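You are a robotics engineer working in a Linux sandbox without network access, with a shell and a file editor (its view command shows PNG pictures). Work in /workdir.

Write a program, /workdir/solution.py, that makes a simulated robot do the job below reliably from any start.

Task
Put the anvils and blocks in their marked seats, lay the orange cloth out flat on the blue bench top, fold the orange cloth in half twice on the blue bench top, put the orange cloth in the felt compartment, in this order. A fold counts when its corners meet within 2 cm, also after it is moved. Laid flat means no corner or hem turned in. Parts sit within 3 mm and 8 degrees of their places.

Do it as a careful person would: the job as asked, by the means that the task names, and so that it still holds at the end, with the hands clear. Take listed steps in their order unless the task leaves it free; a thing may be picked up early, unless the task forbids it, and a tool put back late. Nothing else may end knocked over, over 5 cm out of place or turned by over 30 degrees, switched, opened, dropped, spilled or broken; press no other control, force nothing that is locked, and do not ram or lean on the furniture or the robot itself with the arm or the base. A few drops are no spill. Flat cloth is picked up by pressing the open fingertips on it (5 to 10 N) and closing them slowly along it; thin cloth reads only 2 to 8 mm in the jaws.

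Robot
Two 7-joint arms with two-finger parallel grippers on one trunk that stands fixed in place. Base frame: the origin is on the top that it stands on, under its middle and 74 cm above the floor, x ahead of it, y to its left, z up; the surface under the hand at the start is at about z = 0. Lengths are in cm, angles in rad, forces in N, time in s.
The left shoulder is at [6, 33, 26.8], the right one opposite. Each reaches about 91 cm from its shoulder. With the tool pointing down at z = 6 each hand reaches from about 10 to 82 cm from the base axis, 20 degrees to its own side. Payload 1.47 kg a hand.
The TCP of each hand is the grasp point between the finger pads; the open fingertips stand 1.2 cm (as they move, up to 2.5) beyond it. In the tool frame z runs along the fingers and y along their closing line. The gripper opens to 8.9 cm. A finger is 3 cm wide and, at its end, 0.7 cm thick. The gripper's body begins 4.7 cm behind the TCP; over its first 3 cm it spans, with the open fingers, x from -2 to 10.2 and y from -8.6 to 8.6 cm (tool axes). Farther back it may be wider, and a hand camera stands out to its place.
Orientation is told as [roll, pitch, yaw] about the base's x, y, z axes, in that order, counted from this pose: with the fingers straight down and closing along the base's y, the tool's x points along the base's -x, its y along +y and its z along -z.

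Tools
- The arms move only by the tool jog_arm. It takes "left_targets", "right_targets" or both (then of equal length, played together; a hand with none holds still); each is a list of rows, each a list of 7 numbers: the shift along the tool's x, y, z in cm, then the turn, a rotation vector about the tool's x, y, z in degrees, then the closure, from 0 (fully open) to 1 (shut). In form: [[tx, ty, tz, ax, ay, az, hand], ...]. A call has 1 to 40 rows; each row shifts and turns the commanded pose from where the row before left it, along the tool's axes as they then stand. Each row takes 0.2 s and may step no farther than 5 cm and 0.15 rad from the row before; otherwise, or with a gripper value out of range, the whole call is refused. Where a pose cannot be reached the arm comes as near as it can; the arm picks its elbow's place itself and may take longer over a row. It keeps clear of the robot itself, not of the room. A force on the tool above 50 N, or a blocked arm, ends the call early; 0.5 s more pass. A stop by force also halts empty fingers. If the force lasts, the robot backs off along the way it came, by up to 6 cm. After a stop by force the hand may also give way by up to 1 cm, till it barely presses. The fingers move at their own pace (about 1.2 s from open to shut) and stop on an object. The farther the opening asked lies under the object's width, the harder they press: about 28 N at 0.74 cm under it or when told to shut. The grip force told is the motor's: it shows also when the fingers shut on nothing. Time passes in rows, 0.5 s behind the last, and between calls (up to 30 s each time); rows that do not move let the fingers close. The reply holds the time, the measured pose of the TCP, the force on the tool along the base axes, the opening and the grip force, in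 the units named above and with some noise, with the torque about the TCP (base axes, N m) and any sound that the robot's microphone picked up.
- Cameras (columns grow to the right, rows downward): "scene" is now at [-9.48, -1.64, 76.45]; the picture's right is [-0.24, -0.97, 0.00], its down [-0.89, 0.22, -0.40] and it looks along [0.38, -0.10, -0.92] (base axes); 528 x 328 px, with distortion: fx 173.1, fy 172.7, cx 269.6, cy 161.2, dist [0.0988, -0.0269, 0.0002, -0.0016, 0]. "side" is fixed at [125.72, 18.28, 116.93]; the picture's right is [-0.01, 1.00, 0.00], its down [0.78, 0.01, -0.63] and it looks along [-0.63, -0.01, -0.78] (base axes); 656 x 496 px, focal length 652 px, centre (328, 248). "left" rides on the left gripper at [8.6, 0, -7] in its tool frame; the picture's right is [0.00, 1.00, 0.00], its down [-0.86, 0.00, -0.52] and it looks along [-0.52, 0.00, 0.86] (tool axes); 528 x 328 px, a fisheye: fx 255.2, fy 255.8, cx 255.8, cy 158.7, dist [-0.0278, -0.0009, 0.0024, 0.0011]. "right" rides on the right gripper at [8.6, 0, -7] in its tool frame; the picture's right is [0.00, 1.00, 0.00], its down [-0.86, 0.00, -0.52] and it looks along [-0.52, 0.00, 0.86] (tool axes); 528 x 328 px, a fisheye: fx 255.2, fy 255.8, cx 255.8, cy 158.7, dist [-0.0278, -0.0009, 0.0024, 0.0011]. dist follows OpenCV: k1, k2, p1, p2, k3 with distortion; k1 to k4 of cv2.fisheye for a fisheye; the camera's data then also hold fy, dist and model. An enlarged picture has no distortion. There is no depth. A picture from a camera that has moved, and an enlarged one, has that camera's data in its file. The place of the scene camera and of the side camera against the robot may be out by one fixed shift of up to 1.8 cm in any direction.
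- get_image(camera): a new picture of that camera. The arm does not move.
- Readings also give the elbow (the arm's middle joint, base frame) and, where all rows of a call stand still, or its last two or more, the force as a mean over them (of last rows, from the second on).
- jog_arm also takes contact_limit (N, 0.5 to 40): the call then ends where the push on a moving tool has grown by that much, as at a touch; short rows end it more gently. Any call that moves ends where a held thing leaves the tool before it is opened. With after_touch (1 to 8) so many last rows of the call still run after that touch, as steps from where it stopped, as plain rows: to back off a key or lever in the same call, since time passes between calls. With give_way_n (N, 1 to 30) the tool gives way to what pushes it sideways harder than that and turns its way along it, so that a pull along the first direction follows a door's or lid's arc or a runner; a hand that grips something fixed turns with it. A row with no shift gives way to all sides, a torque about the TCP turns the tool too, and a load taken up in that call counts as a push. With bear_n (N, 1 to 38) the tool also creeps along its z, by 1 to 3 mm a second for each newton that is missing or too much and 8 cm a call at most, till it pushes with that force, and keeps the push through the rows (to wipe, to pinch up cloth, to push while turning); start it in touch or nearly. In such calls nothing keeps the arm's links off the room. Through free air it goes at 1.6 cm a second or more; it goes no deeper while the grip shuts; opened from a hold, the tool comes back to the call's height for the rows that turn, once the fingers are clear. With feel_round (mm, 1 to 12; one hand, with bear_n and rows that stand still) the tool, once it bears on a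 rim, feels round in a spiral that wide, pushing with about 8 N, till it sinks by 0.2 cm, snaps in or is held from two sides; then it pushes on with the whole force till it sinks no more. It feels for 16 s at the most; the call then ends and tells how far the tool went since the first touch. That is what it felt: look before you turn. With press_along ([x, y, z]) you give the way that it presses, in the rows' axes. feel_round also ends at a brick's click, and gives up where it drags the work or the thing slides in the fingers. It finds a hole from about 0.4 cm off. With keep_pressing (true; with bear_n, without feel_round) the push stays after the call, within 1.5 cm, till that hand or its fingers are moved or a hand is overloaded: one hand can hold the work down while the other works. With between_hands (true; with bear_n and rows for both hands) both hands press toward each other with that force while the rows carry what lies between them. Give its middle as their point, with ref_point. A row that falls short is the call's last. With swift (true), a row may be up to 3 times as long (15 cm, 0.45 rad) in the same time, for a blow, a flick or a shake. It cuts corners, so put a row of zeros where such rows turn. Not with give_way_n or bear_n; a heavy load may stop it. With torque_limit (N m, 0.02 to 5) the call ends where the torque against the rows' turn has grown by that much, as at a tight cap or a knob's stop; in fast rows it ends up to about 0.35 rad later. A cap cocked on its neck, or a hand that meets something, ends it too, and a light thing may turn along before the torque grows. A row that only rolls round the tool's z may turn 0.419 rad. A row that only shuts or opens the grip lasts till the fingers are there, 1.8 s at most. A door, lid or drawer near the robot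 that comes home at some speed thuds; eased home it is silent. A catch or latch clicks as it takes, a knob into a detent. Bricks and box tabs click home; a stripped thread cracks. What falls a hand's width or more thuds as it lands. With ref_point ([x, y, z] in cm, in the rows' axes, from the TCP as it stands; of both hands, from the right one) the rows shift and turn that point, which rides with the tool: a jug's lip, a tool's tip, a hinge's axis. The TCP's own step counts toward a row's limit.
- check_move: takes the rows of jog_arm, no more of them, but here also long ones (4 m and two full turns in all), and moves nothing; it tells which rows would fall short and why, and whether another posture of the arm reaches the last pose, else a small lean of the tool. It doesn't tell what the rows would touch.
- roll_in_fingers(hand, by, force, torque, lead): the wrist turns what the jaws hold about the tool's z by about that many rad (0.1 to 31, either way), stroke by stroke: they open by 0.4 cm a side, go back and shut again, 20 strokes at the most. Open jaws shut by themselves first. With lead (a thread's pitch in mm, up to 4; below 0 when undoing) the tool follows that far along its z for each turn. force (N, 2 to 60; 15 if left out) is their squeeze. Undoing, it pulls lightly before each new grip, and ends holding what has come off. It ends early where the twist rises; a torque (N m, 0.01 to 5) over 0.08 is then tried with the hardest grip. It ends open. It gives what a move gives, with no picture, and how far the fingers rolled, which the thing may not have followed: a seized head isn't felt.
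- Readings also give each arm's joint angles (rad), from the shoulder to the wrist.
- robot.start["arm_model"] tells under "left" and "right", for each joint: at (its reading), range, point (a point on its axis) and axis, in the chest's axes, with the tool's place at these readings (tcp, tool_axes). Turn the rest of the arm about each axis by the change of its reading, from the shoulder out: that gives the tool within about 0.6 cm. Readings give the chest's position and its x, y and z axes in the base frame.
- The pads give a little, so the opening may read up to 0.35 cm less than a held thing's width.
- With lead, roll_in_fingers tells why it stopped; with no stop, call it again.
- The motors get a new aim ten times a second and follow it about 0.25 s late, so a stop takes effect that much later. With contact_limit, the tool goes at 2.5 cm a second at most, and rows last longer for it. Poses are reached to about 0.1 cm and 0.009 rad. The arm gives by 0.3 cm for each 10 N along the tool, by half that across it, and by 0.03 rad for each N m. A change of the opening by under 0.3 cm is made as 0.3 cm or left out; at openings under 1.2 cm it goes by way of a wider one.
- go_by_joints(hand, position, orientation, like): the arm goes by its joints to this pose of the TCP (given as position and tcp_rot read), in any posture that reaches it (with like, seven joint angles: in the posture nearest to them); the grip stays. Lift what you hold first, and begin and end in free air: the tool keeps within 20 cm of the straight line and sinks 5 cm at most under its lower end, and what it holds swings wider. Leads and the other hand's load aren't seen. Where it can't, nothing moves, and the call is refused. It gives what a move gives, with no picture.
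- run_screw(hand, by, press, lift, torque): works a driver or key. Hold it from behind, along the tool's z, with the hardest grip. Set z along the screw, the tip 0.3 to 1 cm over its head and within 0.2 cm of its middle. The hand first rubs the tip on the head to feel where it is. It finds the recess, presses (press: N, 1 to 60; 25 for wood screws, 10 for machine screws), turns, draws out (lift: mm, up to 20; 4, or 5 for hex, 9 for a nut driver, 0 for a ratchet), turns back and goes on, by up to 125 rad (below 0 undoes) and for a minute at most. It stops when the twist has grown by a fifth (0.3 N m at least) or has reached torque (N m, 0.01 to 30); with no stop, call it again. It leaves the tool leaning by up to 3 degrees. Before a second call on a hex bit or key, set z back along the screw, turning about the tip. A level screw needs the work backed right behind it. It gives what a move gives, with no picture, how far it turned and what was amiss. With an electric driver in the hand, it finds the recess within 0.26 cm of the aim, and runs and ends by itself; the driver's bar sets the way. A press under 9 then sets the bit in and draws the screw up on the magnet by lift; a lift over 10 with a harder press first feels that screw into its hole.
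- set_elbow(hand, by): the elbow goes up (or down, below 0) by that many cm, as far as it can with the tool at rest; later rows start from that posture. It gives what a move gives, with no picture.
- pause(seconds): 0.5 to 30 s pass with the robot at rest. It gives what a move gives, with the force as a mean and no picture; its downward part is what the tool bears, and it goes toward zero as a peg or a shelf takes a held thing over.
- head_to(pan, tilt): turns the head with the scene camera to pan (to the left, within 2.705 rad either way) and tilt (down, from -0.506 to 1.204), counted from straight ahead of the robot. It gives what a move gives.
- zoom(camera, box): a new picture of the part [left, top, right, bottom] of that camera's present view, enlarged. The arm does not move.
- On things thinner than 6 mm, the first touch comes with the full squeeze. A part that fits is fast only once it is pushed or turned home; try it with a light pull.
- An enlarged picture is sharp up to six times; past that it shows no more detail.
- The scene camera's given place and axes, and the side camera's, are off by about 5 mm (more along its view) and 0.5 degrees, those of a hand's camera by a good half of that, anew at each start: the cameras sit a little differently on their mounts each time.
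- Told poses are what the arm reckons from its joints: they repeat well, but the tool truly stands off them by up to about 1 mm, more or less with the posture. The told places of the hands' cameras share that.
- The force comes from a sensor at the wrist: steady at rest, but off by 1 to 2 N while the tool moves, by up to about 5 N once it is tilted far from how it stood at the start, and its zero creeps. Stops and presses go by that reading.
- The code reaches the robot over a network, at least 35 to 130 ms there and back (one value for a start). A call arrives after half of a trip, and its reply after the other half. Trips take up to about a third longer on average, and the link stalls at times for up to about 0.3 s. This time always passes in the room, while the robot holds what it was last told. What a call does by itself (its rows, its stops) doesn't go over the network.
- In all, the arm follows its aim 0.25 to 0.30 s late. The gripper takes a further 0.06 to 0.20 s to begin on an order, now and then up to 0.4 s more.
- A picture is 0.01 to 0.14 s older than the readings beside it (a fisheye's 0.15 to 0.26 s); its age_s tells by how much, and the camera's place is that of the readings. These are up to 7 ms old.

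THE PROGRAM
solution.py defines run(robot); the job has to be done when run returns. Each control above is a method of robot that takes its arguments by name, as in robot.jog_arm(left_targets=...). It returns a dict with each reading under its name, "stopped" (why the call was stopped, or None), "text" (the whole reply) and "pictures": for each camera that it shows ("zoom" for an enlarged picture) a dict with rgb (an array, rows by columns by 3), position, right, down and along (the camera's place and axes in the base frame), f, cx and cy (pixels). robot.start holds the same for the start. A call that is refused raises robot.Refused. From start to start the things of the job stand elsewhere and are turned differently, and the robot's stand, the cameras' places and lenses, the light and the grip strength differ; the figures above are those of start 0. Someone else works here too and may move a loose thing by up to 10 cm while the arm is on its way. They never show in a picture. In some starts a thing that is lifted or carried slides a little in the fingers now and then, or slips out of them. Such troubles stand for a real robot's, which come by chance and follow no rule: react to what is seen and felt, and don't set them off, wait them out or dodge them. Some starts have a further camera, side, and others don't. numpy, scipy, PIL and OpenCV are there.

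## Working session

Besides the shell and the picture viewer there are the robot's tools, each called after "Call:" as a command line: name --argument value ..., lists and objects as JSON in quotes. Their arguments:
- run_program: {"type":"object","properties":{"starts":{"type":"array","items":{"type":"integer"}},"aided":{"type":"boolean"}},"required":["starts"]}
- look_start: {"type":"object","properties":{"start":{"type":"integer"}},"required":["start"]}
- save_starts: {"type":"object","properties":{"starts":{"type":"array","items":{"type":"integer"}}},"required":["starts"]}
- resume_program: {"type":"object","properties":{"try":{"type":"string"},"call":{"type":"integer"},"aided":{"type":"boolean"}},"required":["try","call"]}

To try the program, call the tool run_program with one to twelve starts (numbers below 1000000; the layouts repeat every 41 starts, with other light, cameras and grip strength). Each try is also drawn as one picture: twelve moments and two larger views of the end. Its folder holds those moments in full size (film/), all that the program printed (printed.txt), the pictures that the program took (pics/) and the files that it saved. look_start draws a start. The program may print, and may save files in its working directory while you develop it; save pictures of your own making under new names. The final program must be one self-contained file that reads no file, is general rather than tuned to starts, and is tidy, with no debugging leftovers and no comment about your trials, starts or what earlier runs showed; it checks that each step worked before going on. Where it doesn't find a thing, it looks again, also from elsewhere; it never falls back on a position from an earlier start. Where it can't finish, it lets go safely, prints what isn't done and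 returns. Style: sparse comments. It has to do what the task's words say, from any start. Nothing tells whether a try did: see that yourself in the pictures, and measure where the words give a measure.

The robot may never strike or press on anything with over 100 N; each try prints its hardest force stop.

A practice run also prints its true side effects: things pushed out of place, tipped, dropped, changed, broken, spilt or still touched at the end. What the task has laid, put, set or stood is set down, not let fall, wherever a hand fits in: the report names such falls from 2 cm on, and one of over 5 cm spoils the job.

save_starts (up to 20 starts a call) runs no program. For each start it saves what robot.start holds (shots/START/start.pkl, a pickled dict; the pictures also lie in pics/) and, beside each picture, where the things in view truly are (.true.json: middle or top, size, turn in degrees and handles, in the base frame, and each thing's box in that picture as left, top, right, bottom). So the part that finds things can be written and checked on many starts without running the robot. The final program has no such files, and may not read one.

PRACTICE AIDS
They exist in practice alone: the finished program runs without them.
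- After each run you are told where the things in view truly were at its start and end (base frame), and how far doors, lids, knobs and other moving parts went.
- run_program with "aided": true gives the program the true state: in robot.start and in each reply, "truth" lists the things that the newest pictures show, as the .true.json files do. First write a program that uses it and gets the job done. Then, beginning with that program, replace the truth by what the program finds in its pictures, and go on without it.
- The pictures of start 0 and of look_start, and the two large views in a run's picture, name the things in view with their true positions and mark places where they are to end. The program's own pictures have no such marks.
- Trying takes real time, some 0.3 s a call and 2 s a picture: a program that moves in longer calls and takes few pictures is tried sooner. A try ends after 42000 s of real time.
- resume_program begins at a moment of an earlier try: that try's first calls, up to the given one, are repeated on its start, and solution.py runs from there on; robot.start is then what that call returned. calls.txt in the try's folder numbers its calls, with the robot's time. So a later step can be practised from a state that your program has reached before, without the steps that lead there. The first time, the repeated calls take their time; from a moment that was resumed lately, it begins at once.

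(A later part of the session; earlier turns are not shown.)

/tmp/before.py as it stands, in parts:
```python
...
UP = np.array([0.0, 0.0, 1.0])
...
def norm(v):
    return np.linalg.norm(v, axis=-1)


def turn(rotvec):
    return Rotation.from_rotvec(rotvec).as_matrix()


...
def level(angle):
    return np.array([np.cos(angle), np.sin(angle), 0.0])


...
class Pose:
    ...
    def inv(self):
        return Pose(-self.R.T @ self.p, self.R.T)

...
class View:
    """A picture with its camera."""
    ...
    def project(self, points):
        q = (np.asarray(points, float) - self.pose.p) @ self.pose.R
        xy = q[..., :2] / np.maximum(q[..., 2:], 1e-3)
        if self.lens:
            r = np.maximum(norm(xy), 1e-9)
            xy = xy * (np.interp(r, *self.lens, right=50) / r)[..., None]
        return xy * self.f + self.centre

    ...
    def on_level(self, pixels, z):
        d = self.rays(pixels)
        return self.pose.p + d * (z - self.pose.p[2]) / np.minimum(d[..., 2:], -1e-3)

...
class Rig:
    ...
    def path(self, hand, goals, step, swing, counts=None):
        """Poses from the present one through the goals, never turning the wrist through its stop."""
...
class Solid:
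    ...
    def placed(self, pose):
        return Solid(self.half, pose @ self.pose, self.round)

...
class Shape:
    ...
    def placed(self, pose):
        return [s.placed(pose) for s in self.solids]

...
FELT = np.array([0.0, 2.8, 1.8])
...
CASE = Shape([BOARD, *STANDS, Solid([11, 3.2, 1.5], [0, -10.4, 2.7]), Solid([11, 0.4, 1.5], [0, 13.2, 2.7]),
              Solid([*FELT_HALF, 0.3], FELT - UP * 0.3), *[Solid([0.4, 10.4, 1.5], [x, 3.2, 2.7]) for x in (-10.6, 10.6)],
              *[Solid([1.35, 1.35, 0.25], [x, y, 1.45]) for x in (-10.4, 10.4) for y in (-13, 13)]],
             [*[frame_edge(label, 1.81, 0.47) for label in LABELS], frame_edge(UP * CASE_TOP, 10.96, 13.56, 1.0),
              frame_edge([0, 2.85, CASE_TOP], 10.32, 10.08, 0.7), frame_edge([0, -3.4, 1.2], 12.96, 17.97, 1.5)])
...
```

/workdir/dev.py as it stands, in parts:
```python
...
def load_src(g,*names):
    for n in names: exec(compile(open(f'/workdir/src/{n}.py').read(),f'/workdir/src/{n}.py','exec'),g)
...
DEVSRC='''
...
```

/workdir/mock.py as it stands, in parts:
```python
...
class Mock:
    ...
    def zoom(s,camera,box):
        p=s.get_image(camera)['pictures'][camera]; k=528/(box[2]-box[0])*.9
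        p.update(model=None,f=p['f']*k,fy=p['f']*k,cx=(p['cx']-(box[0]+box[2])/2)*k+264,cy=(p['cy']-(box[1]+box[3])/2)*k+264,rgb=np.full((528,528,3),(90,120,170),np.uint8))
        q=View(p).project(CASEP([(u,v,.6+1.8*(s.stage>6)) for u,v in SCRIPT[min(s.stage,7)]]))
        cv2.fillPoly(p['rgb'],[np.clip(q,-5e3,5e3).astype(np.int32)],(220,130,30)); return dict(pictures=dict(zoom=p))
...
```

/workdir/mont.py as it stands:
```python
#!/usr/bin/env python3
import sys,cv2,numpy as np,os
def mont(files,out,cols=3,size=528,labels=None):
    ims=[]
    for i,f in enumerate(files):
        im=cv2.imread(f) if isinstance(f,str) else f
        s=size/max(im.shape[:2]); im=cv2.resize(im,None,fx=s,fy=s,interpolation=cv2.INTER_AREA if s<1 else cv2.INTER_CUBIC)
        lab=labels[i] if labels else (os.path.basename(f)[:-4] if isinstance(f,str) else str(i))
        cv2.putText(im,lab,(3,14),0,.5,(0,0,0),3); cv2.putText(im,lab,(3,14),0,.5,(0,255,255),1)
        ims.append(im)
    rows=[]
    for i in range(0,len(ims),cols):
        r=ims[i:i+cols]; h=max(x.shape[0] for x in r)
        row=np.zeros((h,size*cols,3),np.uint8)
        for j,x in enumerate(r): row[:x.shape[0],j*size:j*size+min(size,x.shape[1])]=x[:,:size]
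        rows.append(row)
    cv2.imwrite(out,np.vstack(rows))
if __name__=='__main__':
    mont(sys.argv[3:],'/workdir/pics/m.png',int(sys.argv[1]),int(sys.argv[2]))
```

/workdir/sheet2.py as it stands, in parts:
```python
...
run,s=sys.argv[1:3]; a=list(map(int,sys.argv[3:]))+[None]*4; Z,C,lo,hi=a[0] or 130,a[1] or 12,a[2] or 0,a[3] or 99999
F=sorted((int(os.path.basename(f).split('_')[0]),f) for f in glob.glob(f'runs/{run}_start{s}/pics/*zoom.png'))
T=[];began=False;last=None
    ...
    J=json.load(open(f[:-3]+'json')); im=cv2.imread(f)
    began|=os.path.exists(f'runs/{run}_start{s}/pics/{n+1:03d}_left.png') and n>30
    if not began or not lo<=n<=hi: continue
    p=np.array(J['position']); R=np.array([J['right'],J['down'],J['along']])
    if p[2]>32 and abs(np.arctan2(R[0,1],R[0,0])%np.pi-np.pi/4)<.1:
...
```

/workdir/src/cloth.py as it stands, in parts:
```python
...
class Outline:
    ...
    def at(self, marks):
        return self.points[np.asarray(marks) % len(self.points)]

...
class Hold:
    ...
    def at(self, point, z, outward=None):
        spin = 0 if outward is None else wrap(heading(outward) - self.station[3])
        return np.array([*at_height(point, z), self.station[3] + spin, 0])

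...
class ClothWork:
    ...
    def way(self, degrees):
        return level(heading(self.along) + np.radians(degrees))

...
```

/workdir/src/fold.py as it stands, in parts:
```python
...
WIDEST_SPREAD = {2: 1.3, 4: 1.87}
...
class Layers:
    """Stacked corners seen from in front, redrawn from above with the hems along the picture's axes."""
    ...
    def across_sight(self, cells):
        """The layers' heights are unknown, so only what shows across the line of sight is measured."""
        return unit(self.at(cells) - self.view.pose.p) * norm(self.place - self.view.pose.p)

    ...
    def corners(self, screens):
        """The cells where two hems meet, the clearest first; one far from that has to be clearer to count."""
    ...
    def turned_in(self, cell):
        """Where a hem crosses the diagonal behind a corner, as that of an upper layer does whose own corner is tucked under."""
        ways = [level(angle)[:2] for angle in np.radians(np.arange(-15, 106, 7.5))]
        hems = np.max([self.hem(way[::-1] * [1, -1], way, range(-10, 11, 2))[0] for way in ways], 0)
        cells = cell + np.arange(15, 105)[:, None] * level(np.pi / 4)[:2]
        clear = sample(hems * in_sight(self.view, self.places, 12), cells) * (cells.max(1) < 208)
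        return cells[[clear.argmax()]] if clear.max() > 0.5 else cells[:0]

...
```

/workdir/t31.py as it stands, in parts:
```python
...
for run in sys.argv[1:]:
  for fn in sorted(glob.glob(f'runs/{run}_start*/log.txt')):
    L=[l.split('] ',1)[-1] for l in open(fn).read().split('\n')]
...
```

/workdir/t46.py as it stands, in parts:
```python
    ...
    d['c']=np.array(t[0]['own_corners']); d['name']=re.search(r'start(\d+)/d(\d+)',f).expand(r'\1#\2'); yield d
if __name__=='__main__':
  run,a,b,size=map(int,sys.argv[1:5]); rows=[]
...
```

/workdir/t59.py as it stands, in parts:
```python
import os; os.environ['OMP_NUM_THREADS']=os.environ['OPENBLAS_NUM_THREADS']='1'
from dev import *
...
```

View /workdir/pics/m.png

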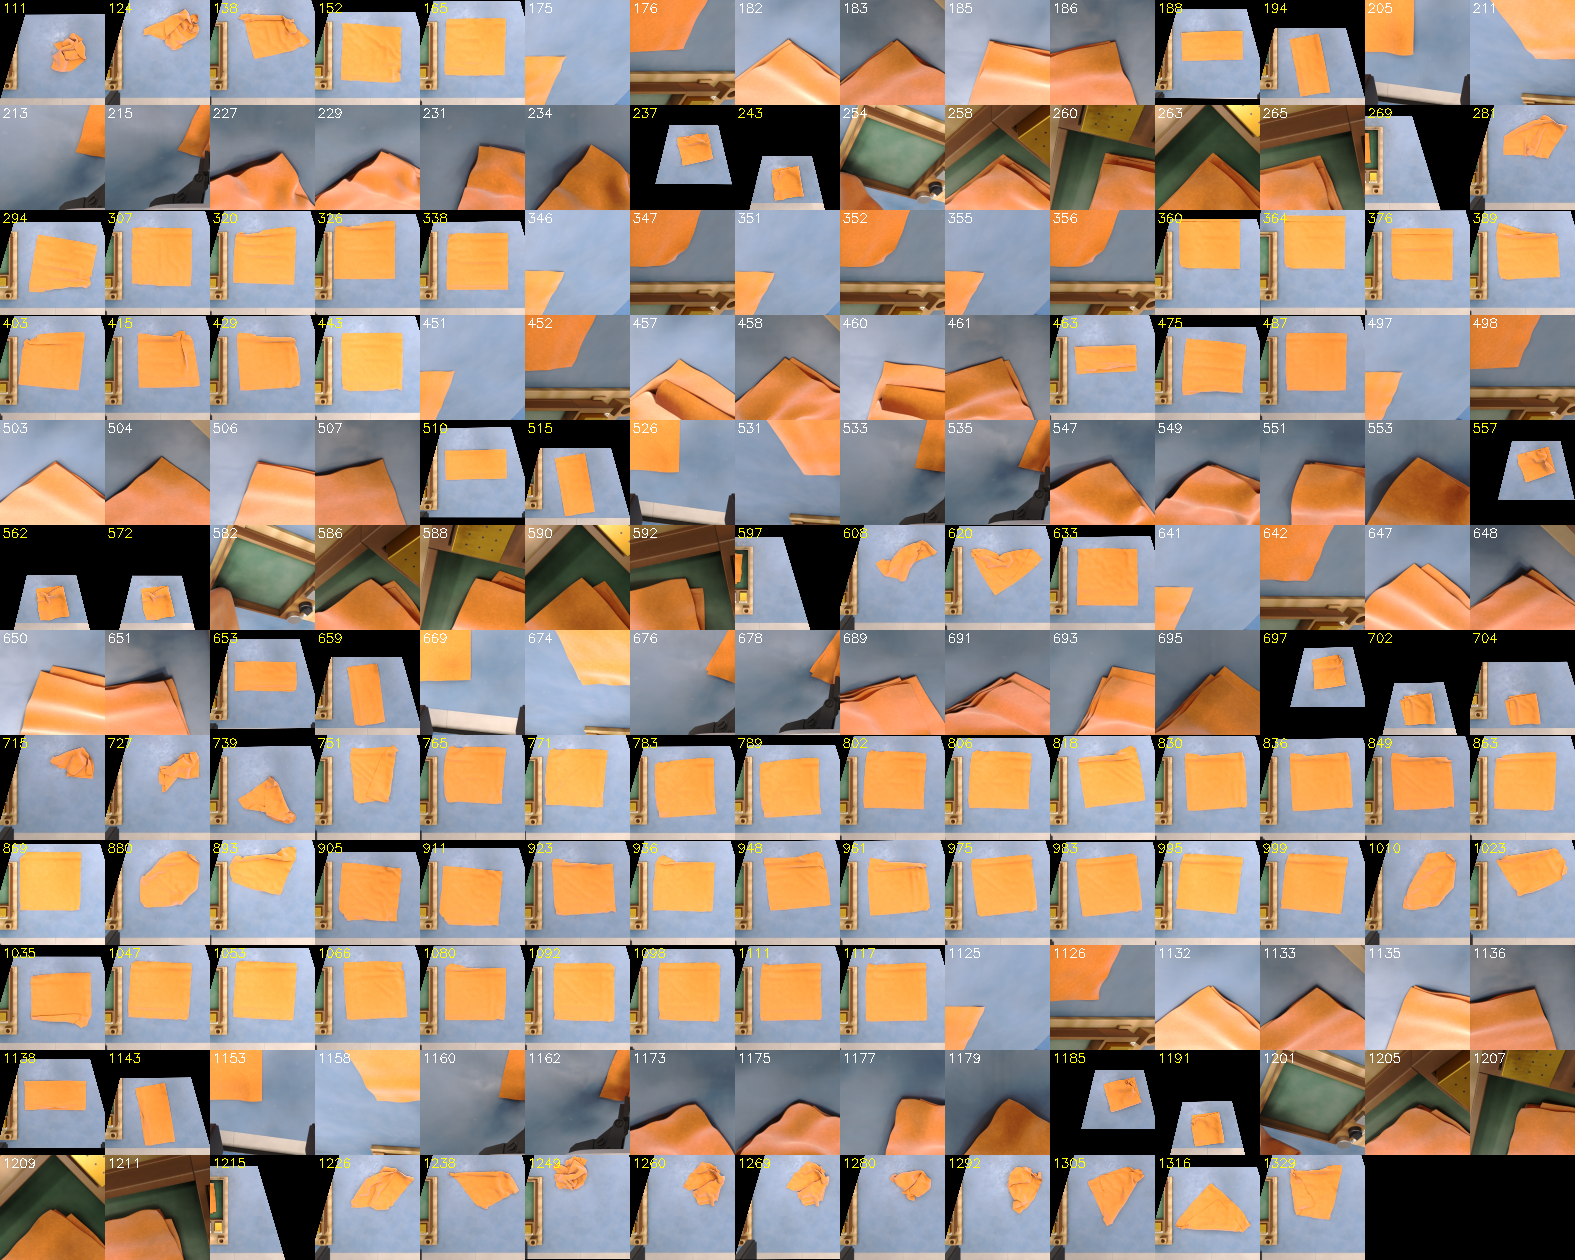

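```bash
cd /workdir; cat > ins.py <<'EOF'
"""inspection views of an unaided run, grouped"""
import os; os.environ['OMP_NUM_THREADS']=os.environ['OPENBLAS_NUM_THREADS']='1'
from dev import *
import json,glob
from PIL import Image
load_src(globals(),"base","shapes","vision","survey","cloth",'spread','fold'); exec(DEVSRC)
cv2.setNumThreads(1)
def case_of(run,s): return Pose([24.1,-5.0,0] if int(s)%41==34 else [27.635,-1.495,0],turn(UP*np.pi/4))
def load_view(f):
    J=json.load(open(f[:-3]+'json')); J['rgb']=np.array(Image.open(f).convert('RGB')); return View(J)
def groups(run,s):
    F=sorted((int(os.path.basename(f).split('_')[0]),f) for f in glob.glob(f'runs/{run}_start{s}/pics/*zoom.png'))
    out=[];cur=[];began=False
    for n,f in F:
        J=json.load(open(f[:-3]+'json')); began|=os.path.exists(f'runs/{run}_start{s}/pics/{n+1:03d}_left.png') and n>30
        d=J['position'][2]/-J['along'][2]
        if began and 16.5<d<22.5 and J['f']>900 and J['position'][2]<19.5:
            if cur and n-cur[-1][0]>4: out.append(cur);cur=[]
            cur.append((n,f))
    out+=[cur]
    res=[];case=case_of(run,s);way=lambda a:level(np.radians(45+a))
    for g in out:
        if len(g)!=4: continue
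        V=[load_view(f) for n,f in g]
        ground=[v.on_level(v.size/2-.5,0) for v in V]
        if g[1][0]-g[0][0]==1:
            for idx,diag in (([0,2],135),([1,3],45)): res.append(dict(stage='f1'+'LR'[diag==45],n=g[idx[0]][0],views=[V[i] for i in idx],place=np.mean([ground[i] for i in idx],0)-way(diag),inward=way(diag),count=2))
        elif norm(case.inv()(ground[0])[:2])<16: res.append(dict(stage='st',n=g[0][0],views=V,place=case(FELT)+10.5*way(-45),inward=way(135),count=4))
        else: res.append(dict(stage='f2',n=g[0][0],views=V,place=np.mean(ground,0)-way(-35),inward=way(-35),count=4))
    for r in res: r.update(case=case,run=run,s=s)
    return res
def marks(r):
    out=[]
    for v in r['views']:
        L=Layers(v,r['place'],r['inward']); c=L.corners(CASE.placed(r['case']))[:r['count']]; e=c[:0]
        if 0<len(c)<r['count']: e=L.turned_in(c[c.sum(1).argmax()])+5.3*(r['count']==2)
        S=L.across_sight(np.vstack([c,e])); out.append((v.project(L.at(c)),v.project(L.at(e)),norm(S[:,None]-S).max() if len(S) else np.nan))
    return out
def draw(r,M,Z=380):
    T=[]
    for v,(c,e,sp) in zip(r['views'],M):
        im=np.ascontiguousarray(v.rgb[...,::-1])
        for P,col in ((c,(0,255,0)),(e,(255,0,255))):
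            for p in P: cv2.circle(im,tuple(map(int,p)),7,col,1)
        im=cv2.resize(im,(Z,Z),interpolation=cv2.INTER_AREA); cv2.putText(im,f"{r['s']} {r['n']} {r['stage']} {sp:.2f}",(2,14),0,.5,(255,255,255),2); T.append(im)
    return T
def show(T,C=4):
    while len(T)%C: T.append(np.zeros_like(T[0]))
    cv2.imwrite('pics/m.png',np.vstack([np.hstack(T[i:i+C]) for i in range(0,len(T),C)]))
def one(a):
    R=groups(*a)
    for r in R: r['M']=marks(r)
    return R
if __name__=='__main__':
    from multiprocessing import Pool
    run=sys.argv[1]; S=[d.split('start')[1] for d in sorted(glob.glob(f'runs/{run}_start*'))]
    with Pool(2) as p: RR=p.map(one,[(run,s) for s in S],1)
    pickle.dump([{**r,'views':[(v.rgb,) for v in r['views']]} for R in RR for r in R],open(f'/tmp/ins{run}.pkl','wb'))
    for s,R in zip(S,RR):
        print(s,' '.join(f"{r['n']}{r['stage']}:"+'/'.join(f'{m[2]:.1f}'+'*'*len(m[1]) for m in r['M'])+('!!' if not np.nanmax([m[2] for m in r['M']])<=WIDEST_SPREAD[r['count']] else '') for r in R))
EOF
time python ins.py 062 2>&1 | tail -20
```

```text
30 195f1L:0.4/0.4 196f1R:0.5/0.5 240f2:0.3/0.3/0.3/0.0 272st:1.0/1.2/1.2/1.1
31 178f1L:0.0/0.0 179f1R:0.5/0.5 223f2:1.5*/1.0/0.5/1.5* 254st:0.7/1.4/1.4/0.7
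32 1194f1L:2.3/2.2!! 1195f1R:0.0/0.5
33 220f1L:0.0/0.0 221f1R:3.2/1.5*!! 254f1L:0.6/0.7 255f1R:1.9/2.1!! 344f1L:0.4/0.4 345f1R:0.5/0.5 387f2:0.0/0.6/0.7/0.0 418st:0.9/1.3*/1.2*/1.1*
34 250f1L:0.4/0.5 251f1R:0.4/0.4 294f2:1.1/0.8/0.5/0.5 325st:1.1/1.2*/0.7/0.6
35 316f1L:0.8/0.8 317f1R:0.0/0.0 359f2:1.9/2.0/1.9/1.9!! 495f1L:1.6/1.6!! 496f1R:0.0/0.3 528f1L:1.1/1.1 529f1R:0.3/0.4 571f2:1.1/1.0/0.7/1.2* 611st:1.1/1.1/1.2/1.3*
36 167f1L:0.3/0.4 168f1R:0.3/0.3 212f2:3.0*/2.4*/2.3*/2.9*!! 337f1L:0.7/0.6 338f1R:0.6/0.5 462f1L:0.0/0.0 463f1R:0.4/0.4 504f2:1.2*/1.3/1.3/1.2* 542st:1.9/2.2/2.3/3.3*!! 655f1L:0.0/0.0 656f1R:0.0/0.0 697f2:0.6/1.3/1.3/1.3* 727st:1.6/2.0*/2.1*/1.8!! 847f1L:0.6/0.6 848f1R:0.4/0.4 889f2:0.0/0.0/0.0/0.0 994f1L:0.8/0.8 995f1R:0.5/0.4 1170f1L:1.2/1.5!! 1171f1R:0.5/0.5 1270f1L:0.9/1.3*!! 1271f1R:0.7/0.7 1310f2:0.0/0.9*/1.3*/0.7 1340st:1.1/1.2/1.1/1.1
37 181f1L:0.6/0.6 182f1R:0.8/1.3*!! 226f2:0.6/0.7/0.7/0.6 355f1L:0.0/0.0 356f1R:0.0/0.0 400f2:0.5/0.4/0.4/0.0 690f1L:0.9/0.8 691f1R:1.4/1.4!! 734f1L:0.9/0.8 735f1R:3.2/2.9!! 804f1L:0.0/0.7* 805f1R:0.7/0.8 846f2:1.0/0.9/0.8/1.3* 876st:0.9/0.9/1.0/0.9
38 169f1L:1.0/0.9 170f1R:3.3/2.9!! 207f1L:0.0/0.0 208f1R:2.4/2.0!! 400f1L:0.5/0.5 401f1R:0.5/0.6 442f2:0.7/0.7/0.7/0.7 472st:0.9/1.0*/1.1/1.0
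39 298f1L:0.7/0.7 299f1R:0.7/0.6 428f1L:0.8/0.8 429f1R:0.0/0.0 473f2:1.5/1.6/1.4/1.5 506st:1.5/1.4/1.5/1.5
40 291f1L:0.7/0.6 292f1R:1.5/1.4!! 324f1L:1.1/1.0 325f1R:1.7/1.6!! 357f1L:0.7/0.7 358f1R:1.5/1.4!! 389f1L:0.9/0.8 390f1R:1.6/1.5!! 423f1L:1.0/0.9 424f1R:1.3/1.1!! 455f1L:0.9/0.8 456f1R:1.7/1.6!! 488f1L:0.9/0.8 489f1R:1.2/1.2 529f2:0.7/1.0/0.3/0.4 560st:2.9/3.0/3.0/2.8!! 816f1L:0.4/0.4 817f1R:0.0/0.7* 858f2:0.7/0.7/0.8/0.7 888st:1.1/1.2/0.9/1.0
906 182f1L:0.0/0.4 183f1R:0.4/0.5 227f2:0.0/0.0/0.0/0.0 258st:1.2/2.0*/1.3/1.5*!! 457f1L:2.1/2.0!! 458f1R:0.6/0.6 503f1L:0.0/0.0 504f1R:0.0/0.0 547f2:0.0/0.9/1.0/0.0 586st:2.4*/3.1*/2.8*/1.8*!! 647f1L:1.2/1.1 648f1R:1.0/0.8 689f2:1.9*/1.3/1.5*/1.4!! 1132f1L:0.0/0.4 1133f1R:0.0/0.0 1173f2:0.0/1.4*/1.8*/0.0 1205st:1.8*/2.3*/2.1*/1.5*!!
real	0m48.931s
user	1m29.423s
sys	0m1.356s
```

```bash
cd /workdir; cat > ins2.py <<'EOF'
from ins import *
T=[]
for a in sys.argv[2:]:
    s,ns=a.split(':'); R=groups(sys.argv[1],s)
    for n in ns.split(','):
        r=next(r for r in R if r['n']==int(n)); T+=draw(r,marks(r))
show(T)
EOF
python ins2.py 062 906:258,586,1205 36:727
```

```text
(no output)
```

View /workdir/pics/m.png

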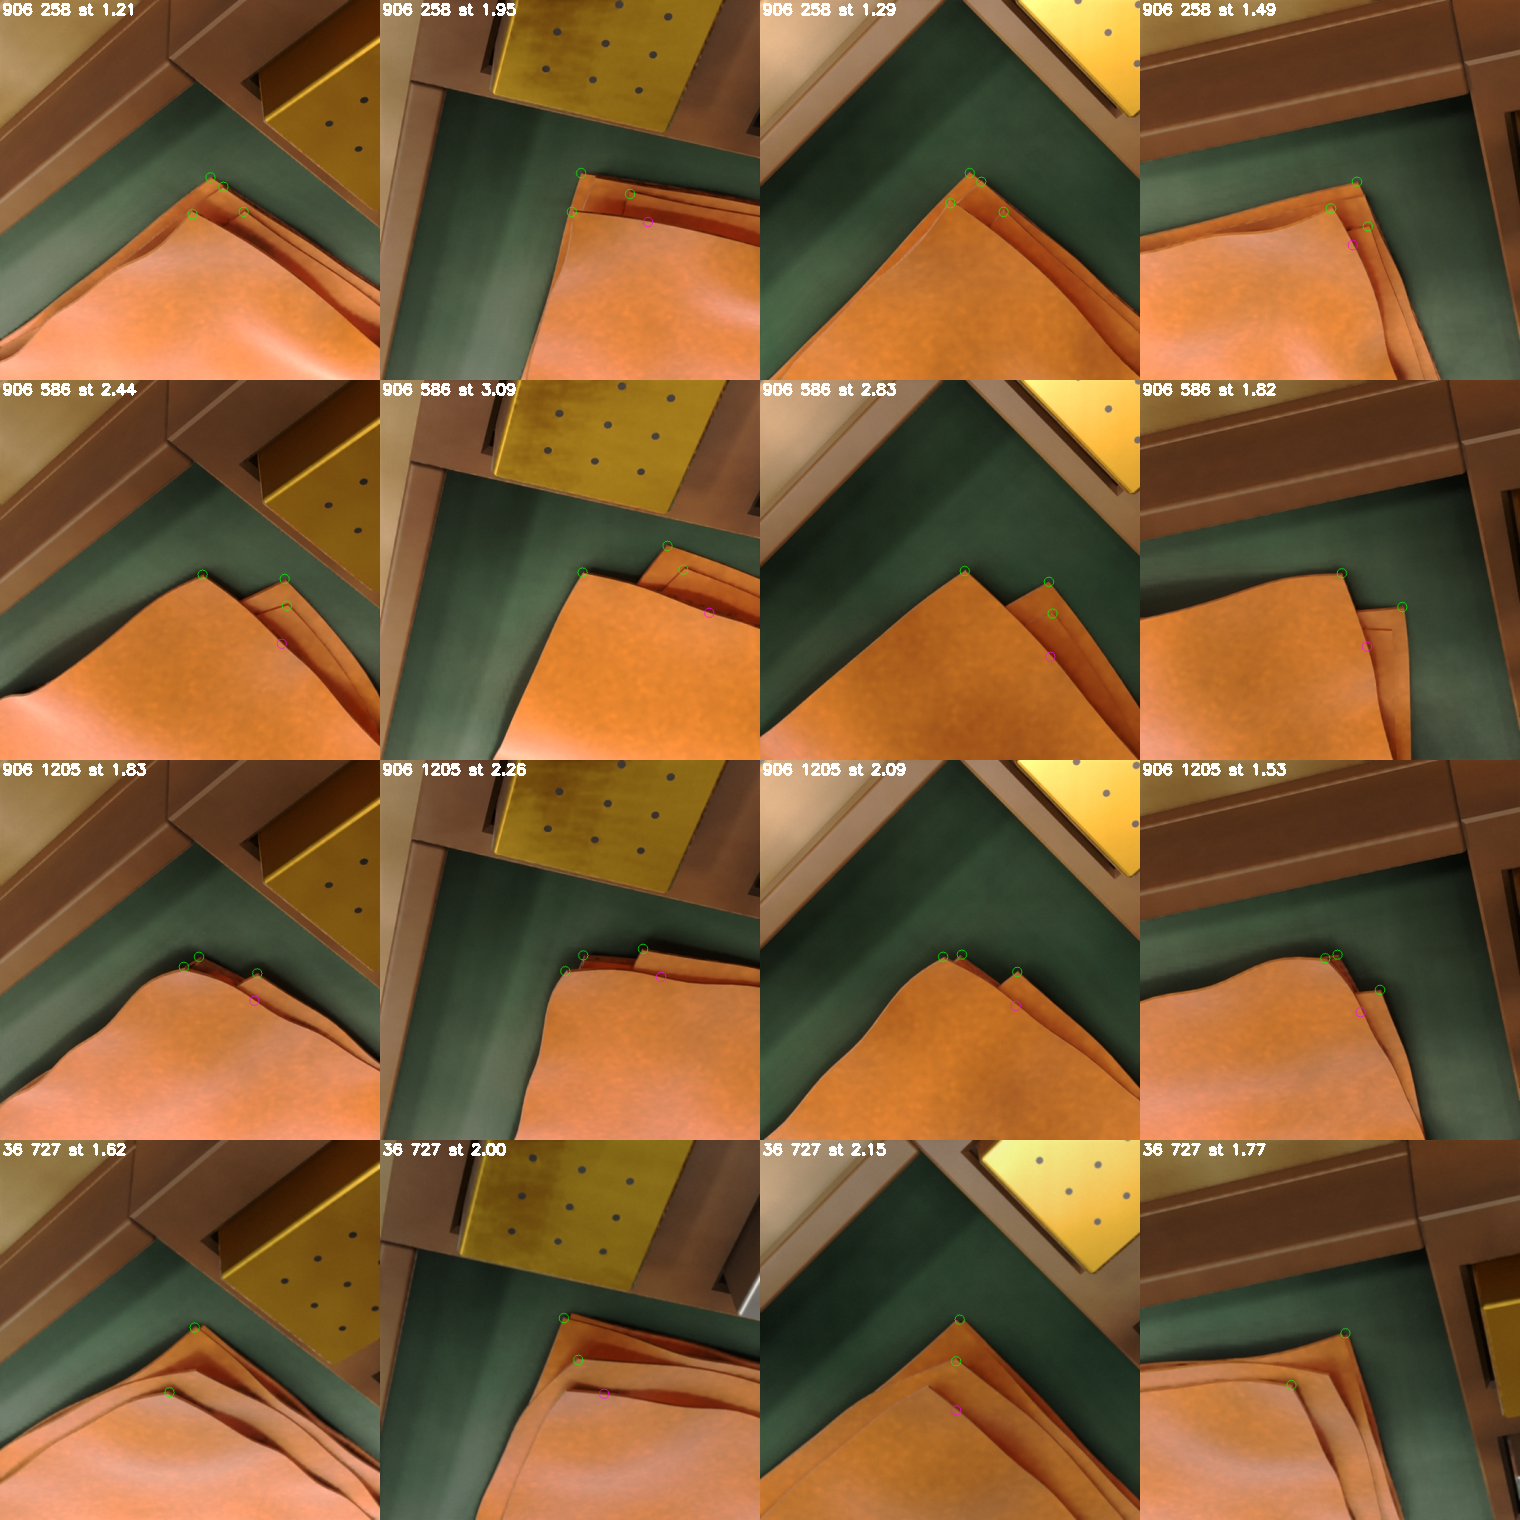

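```bash
cd /workdir; python sheet2.py 062 32 115 13; cp pics/m.png pics/m1.png; python sheet2.py 062 36 105 15; cp pics/m.png pics/m2.png
```

```text
117
210
```

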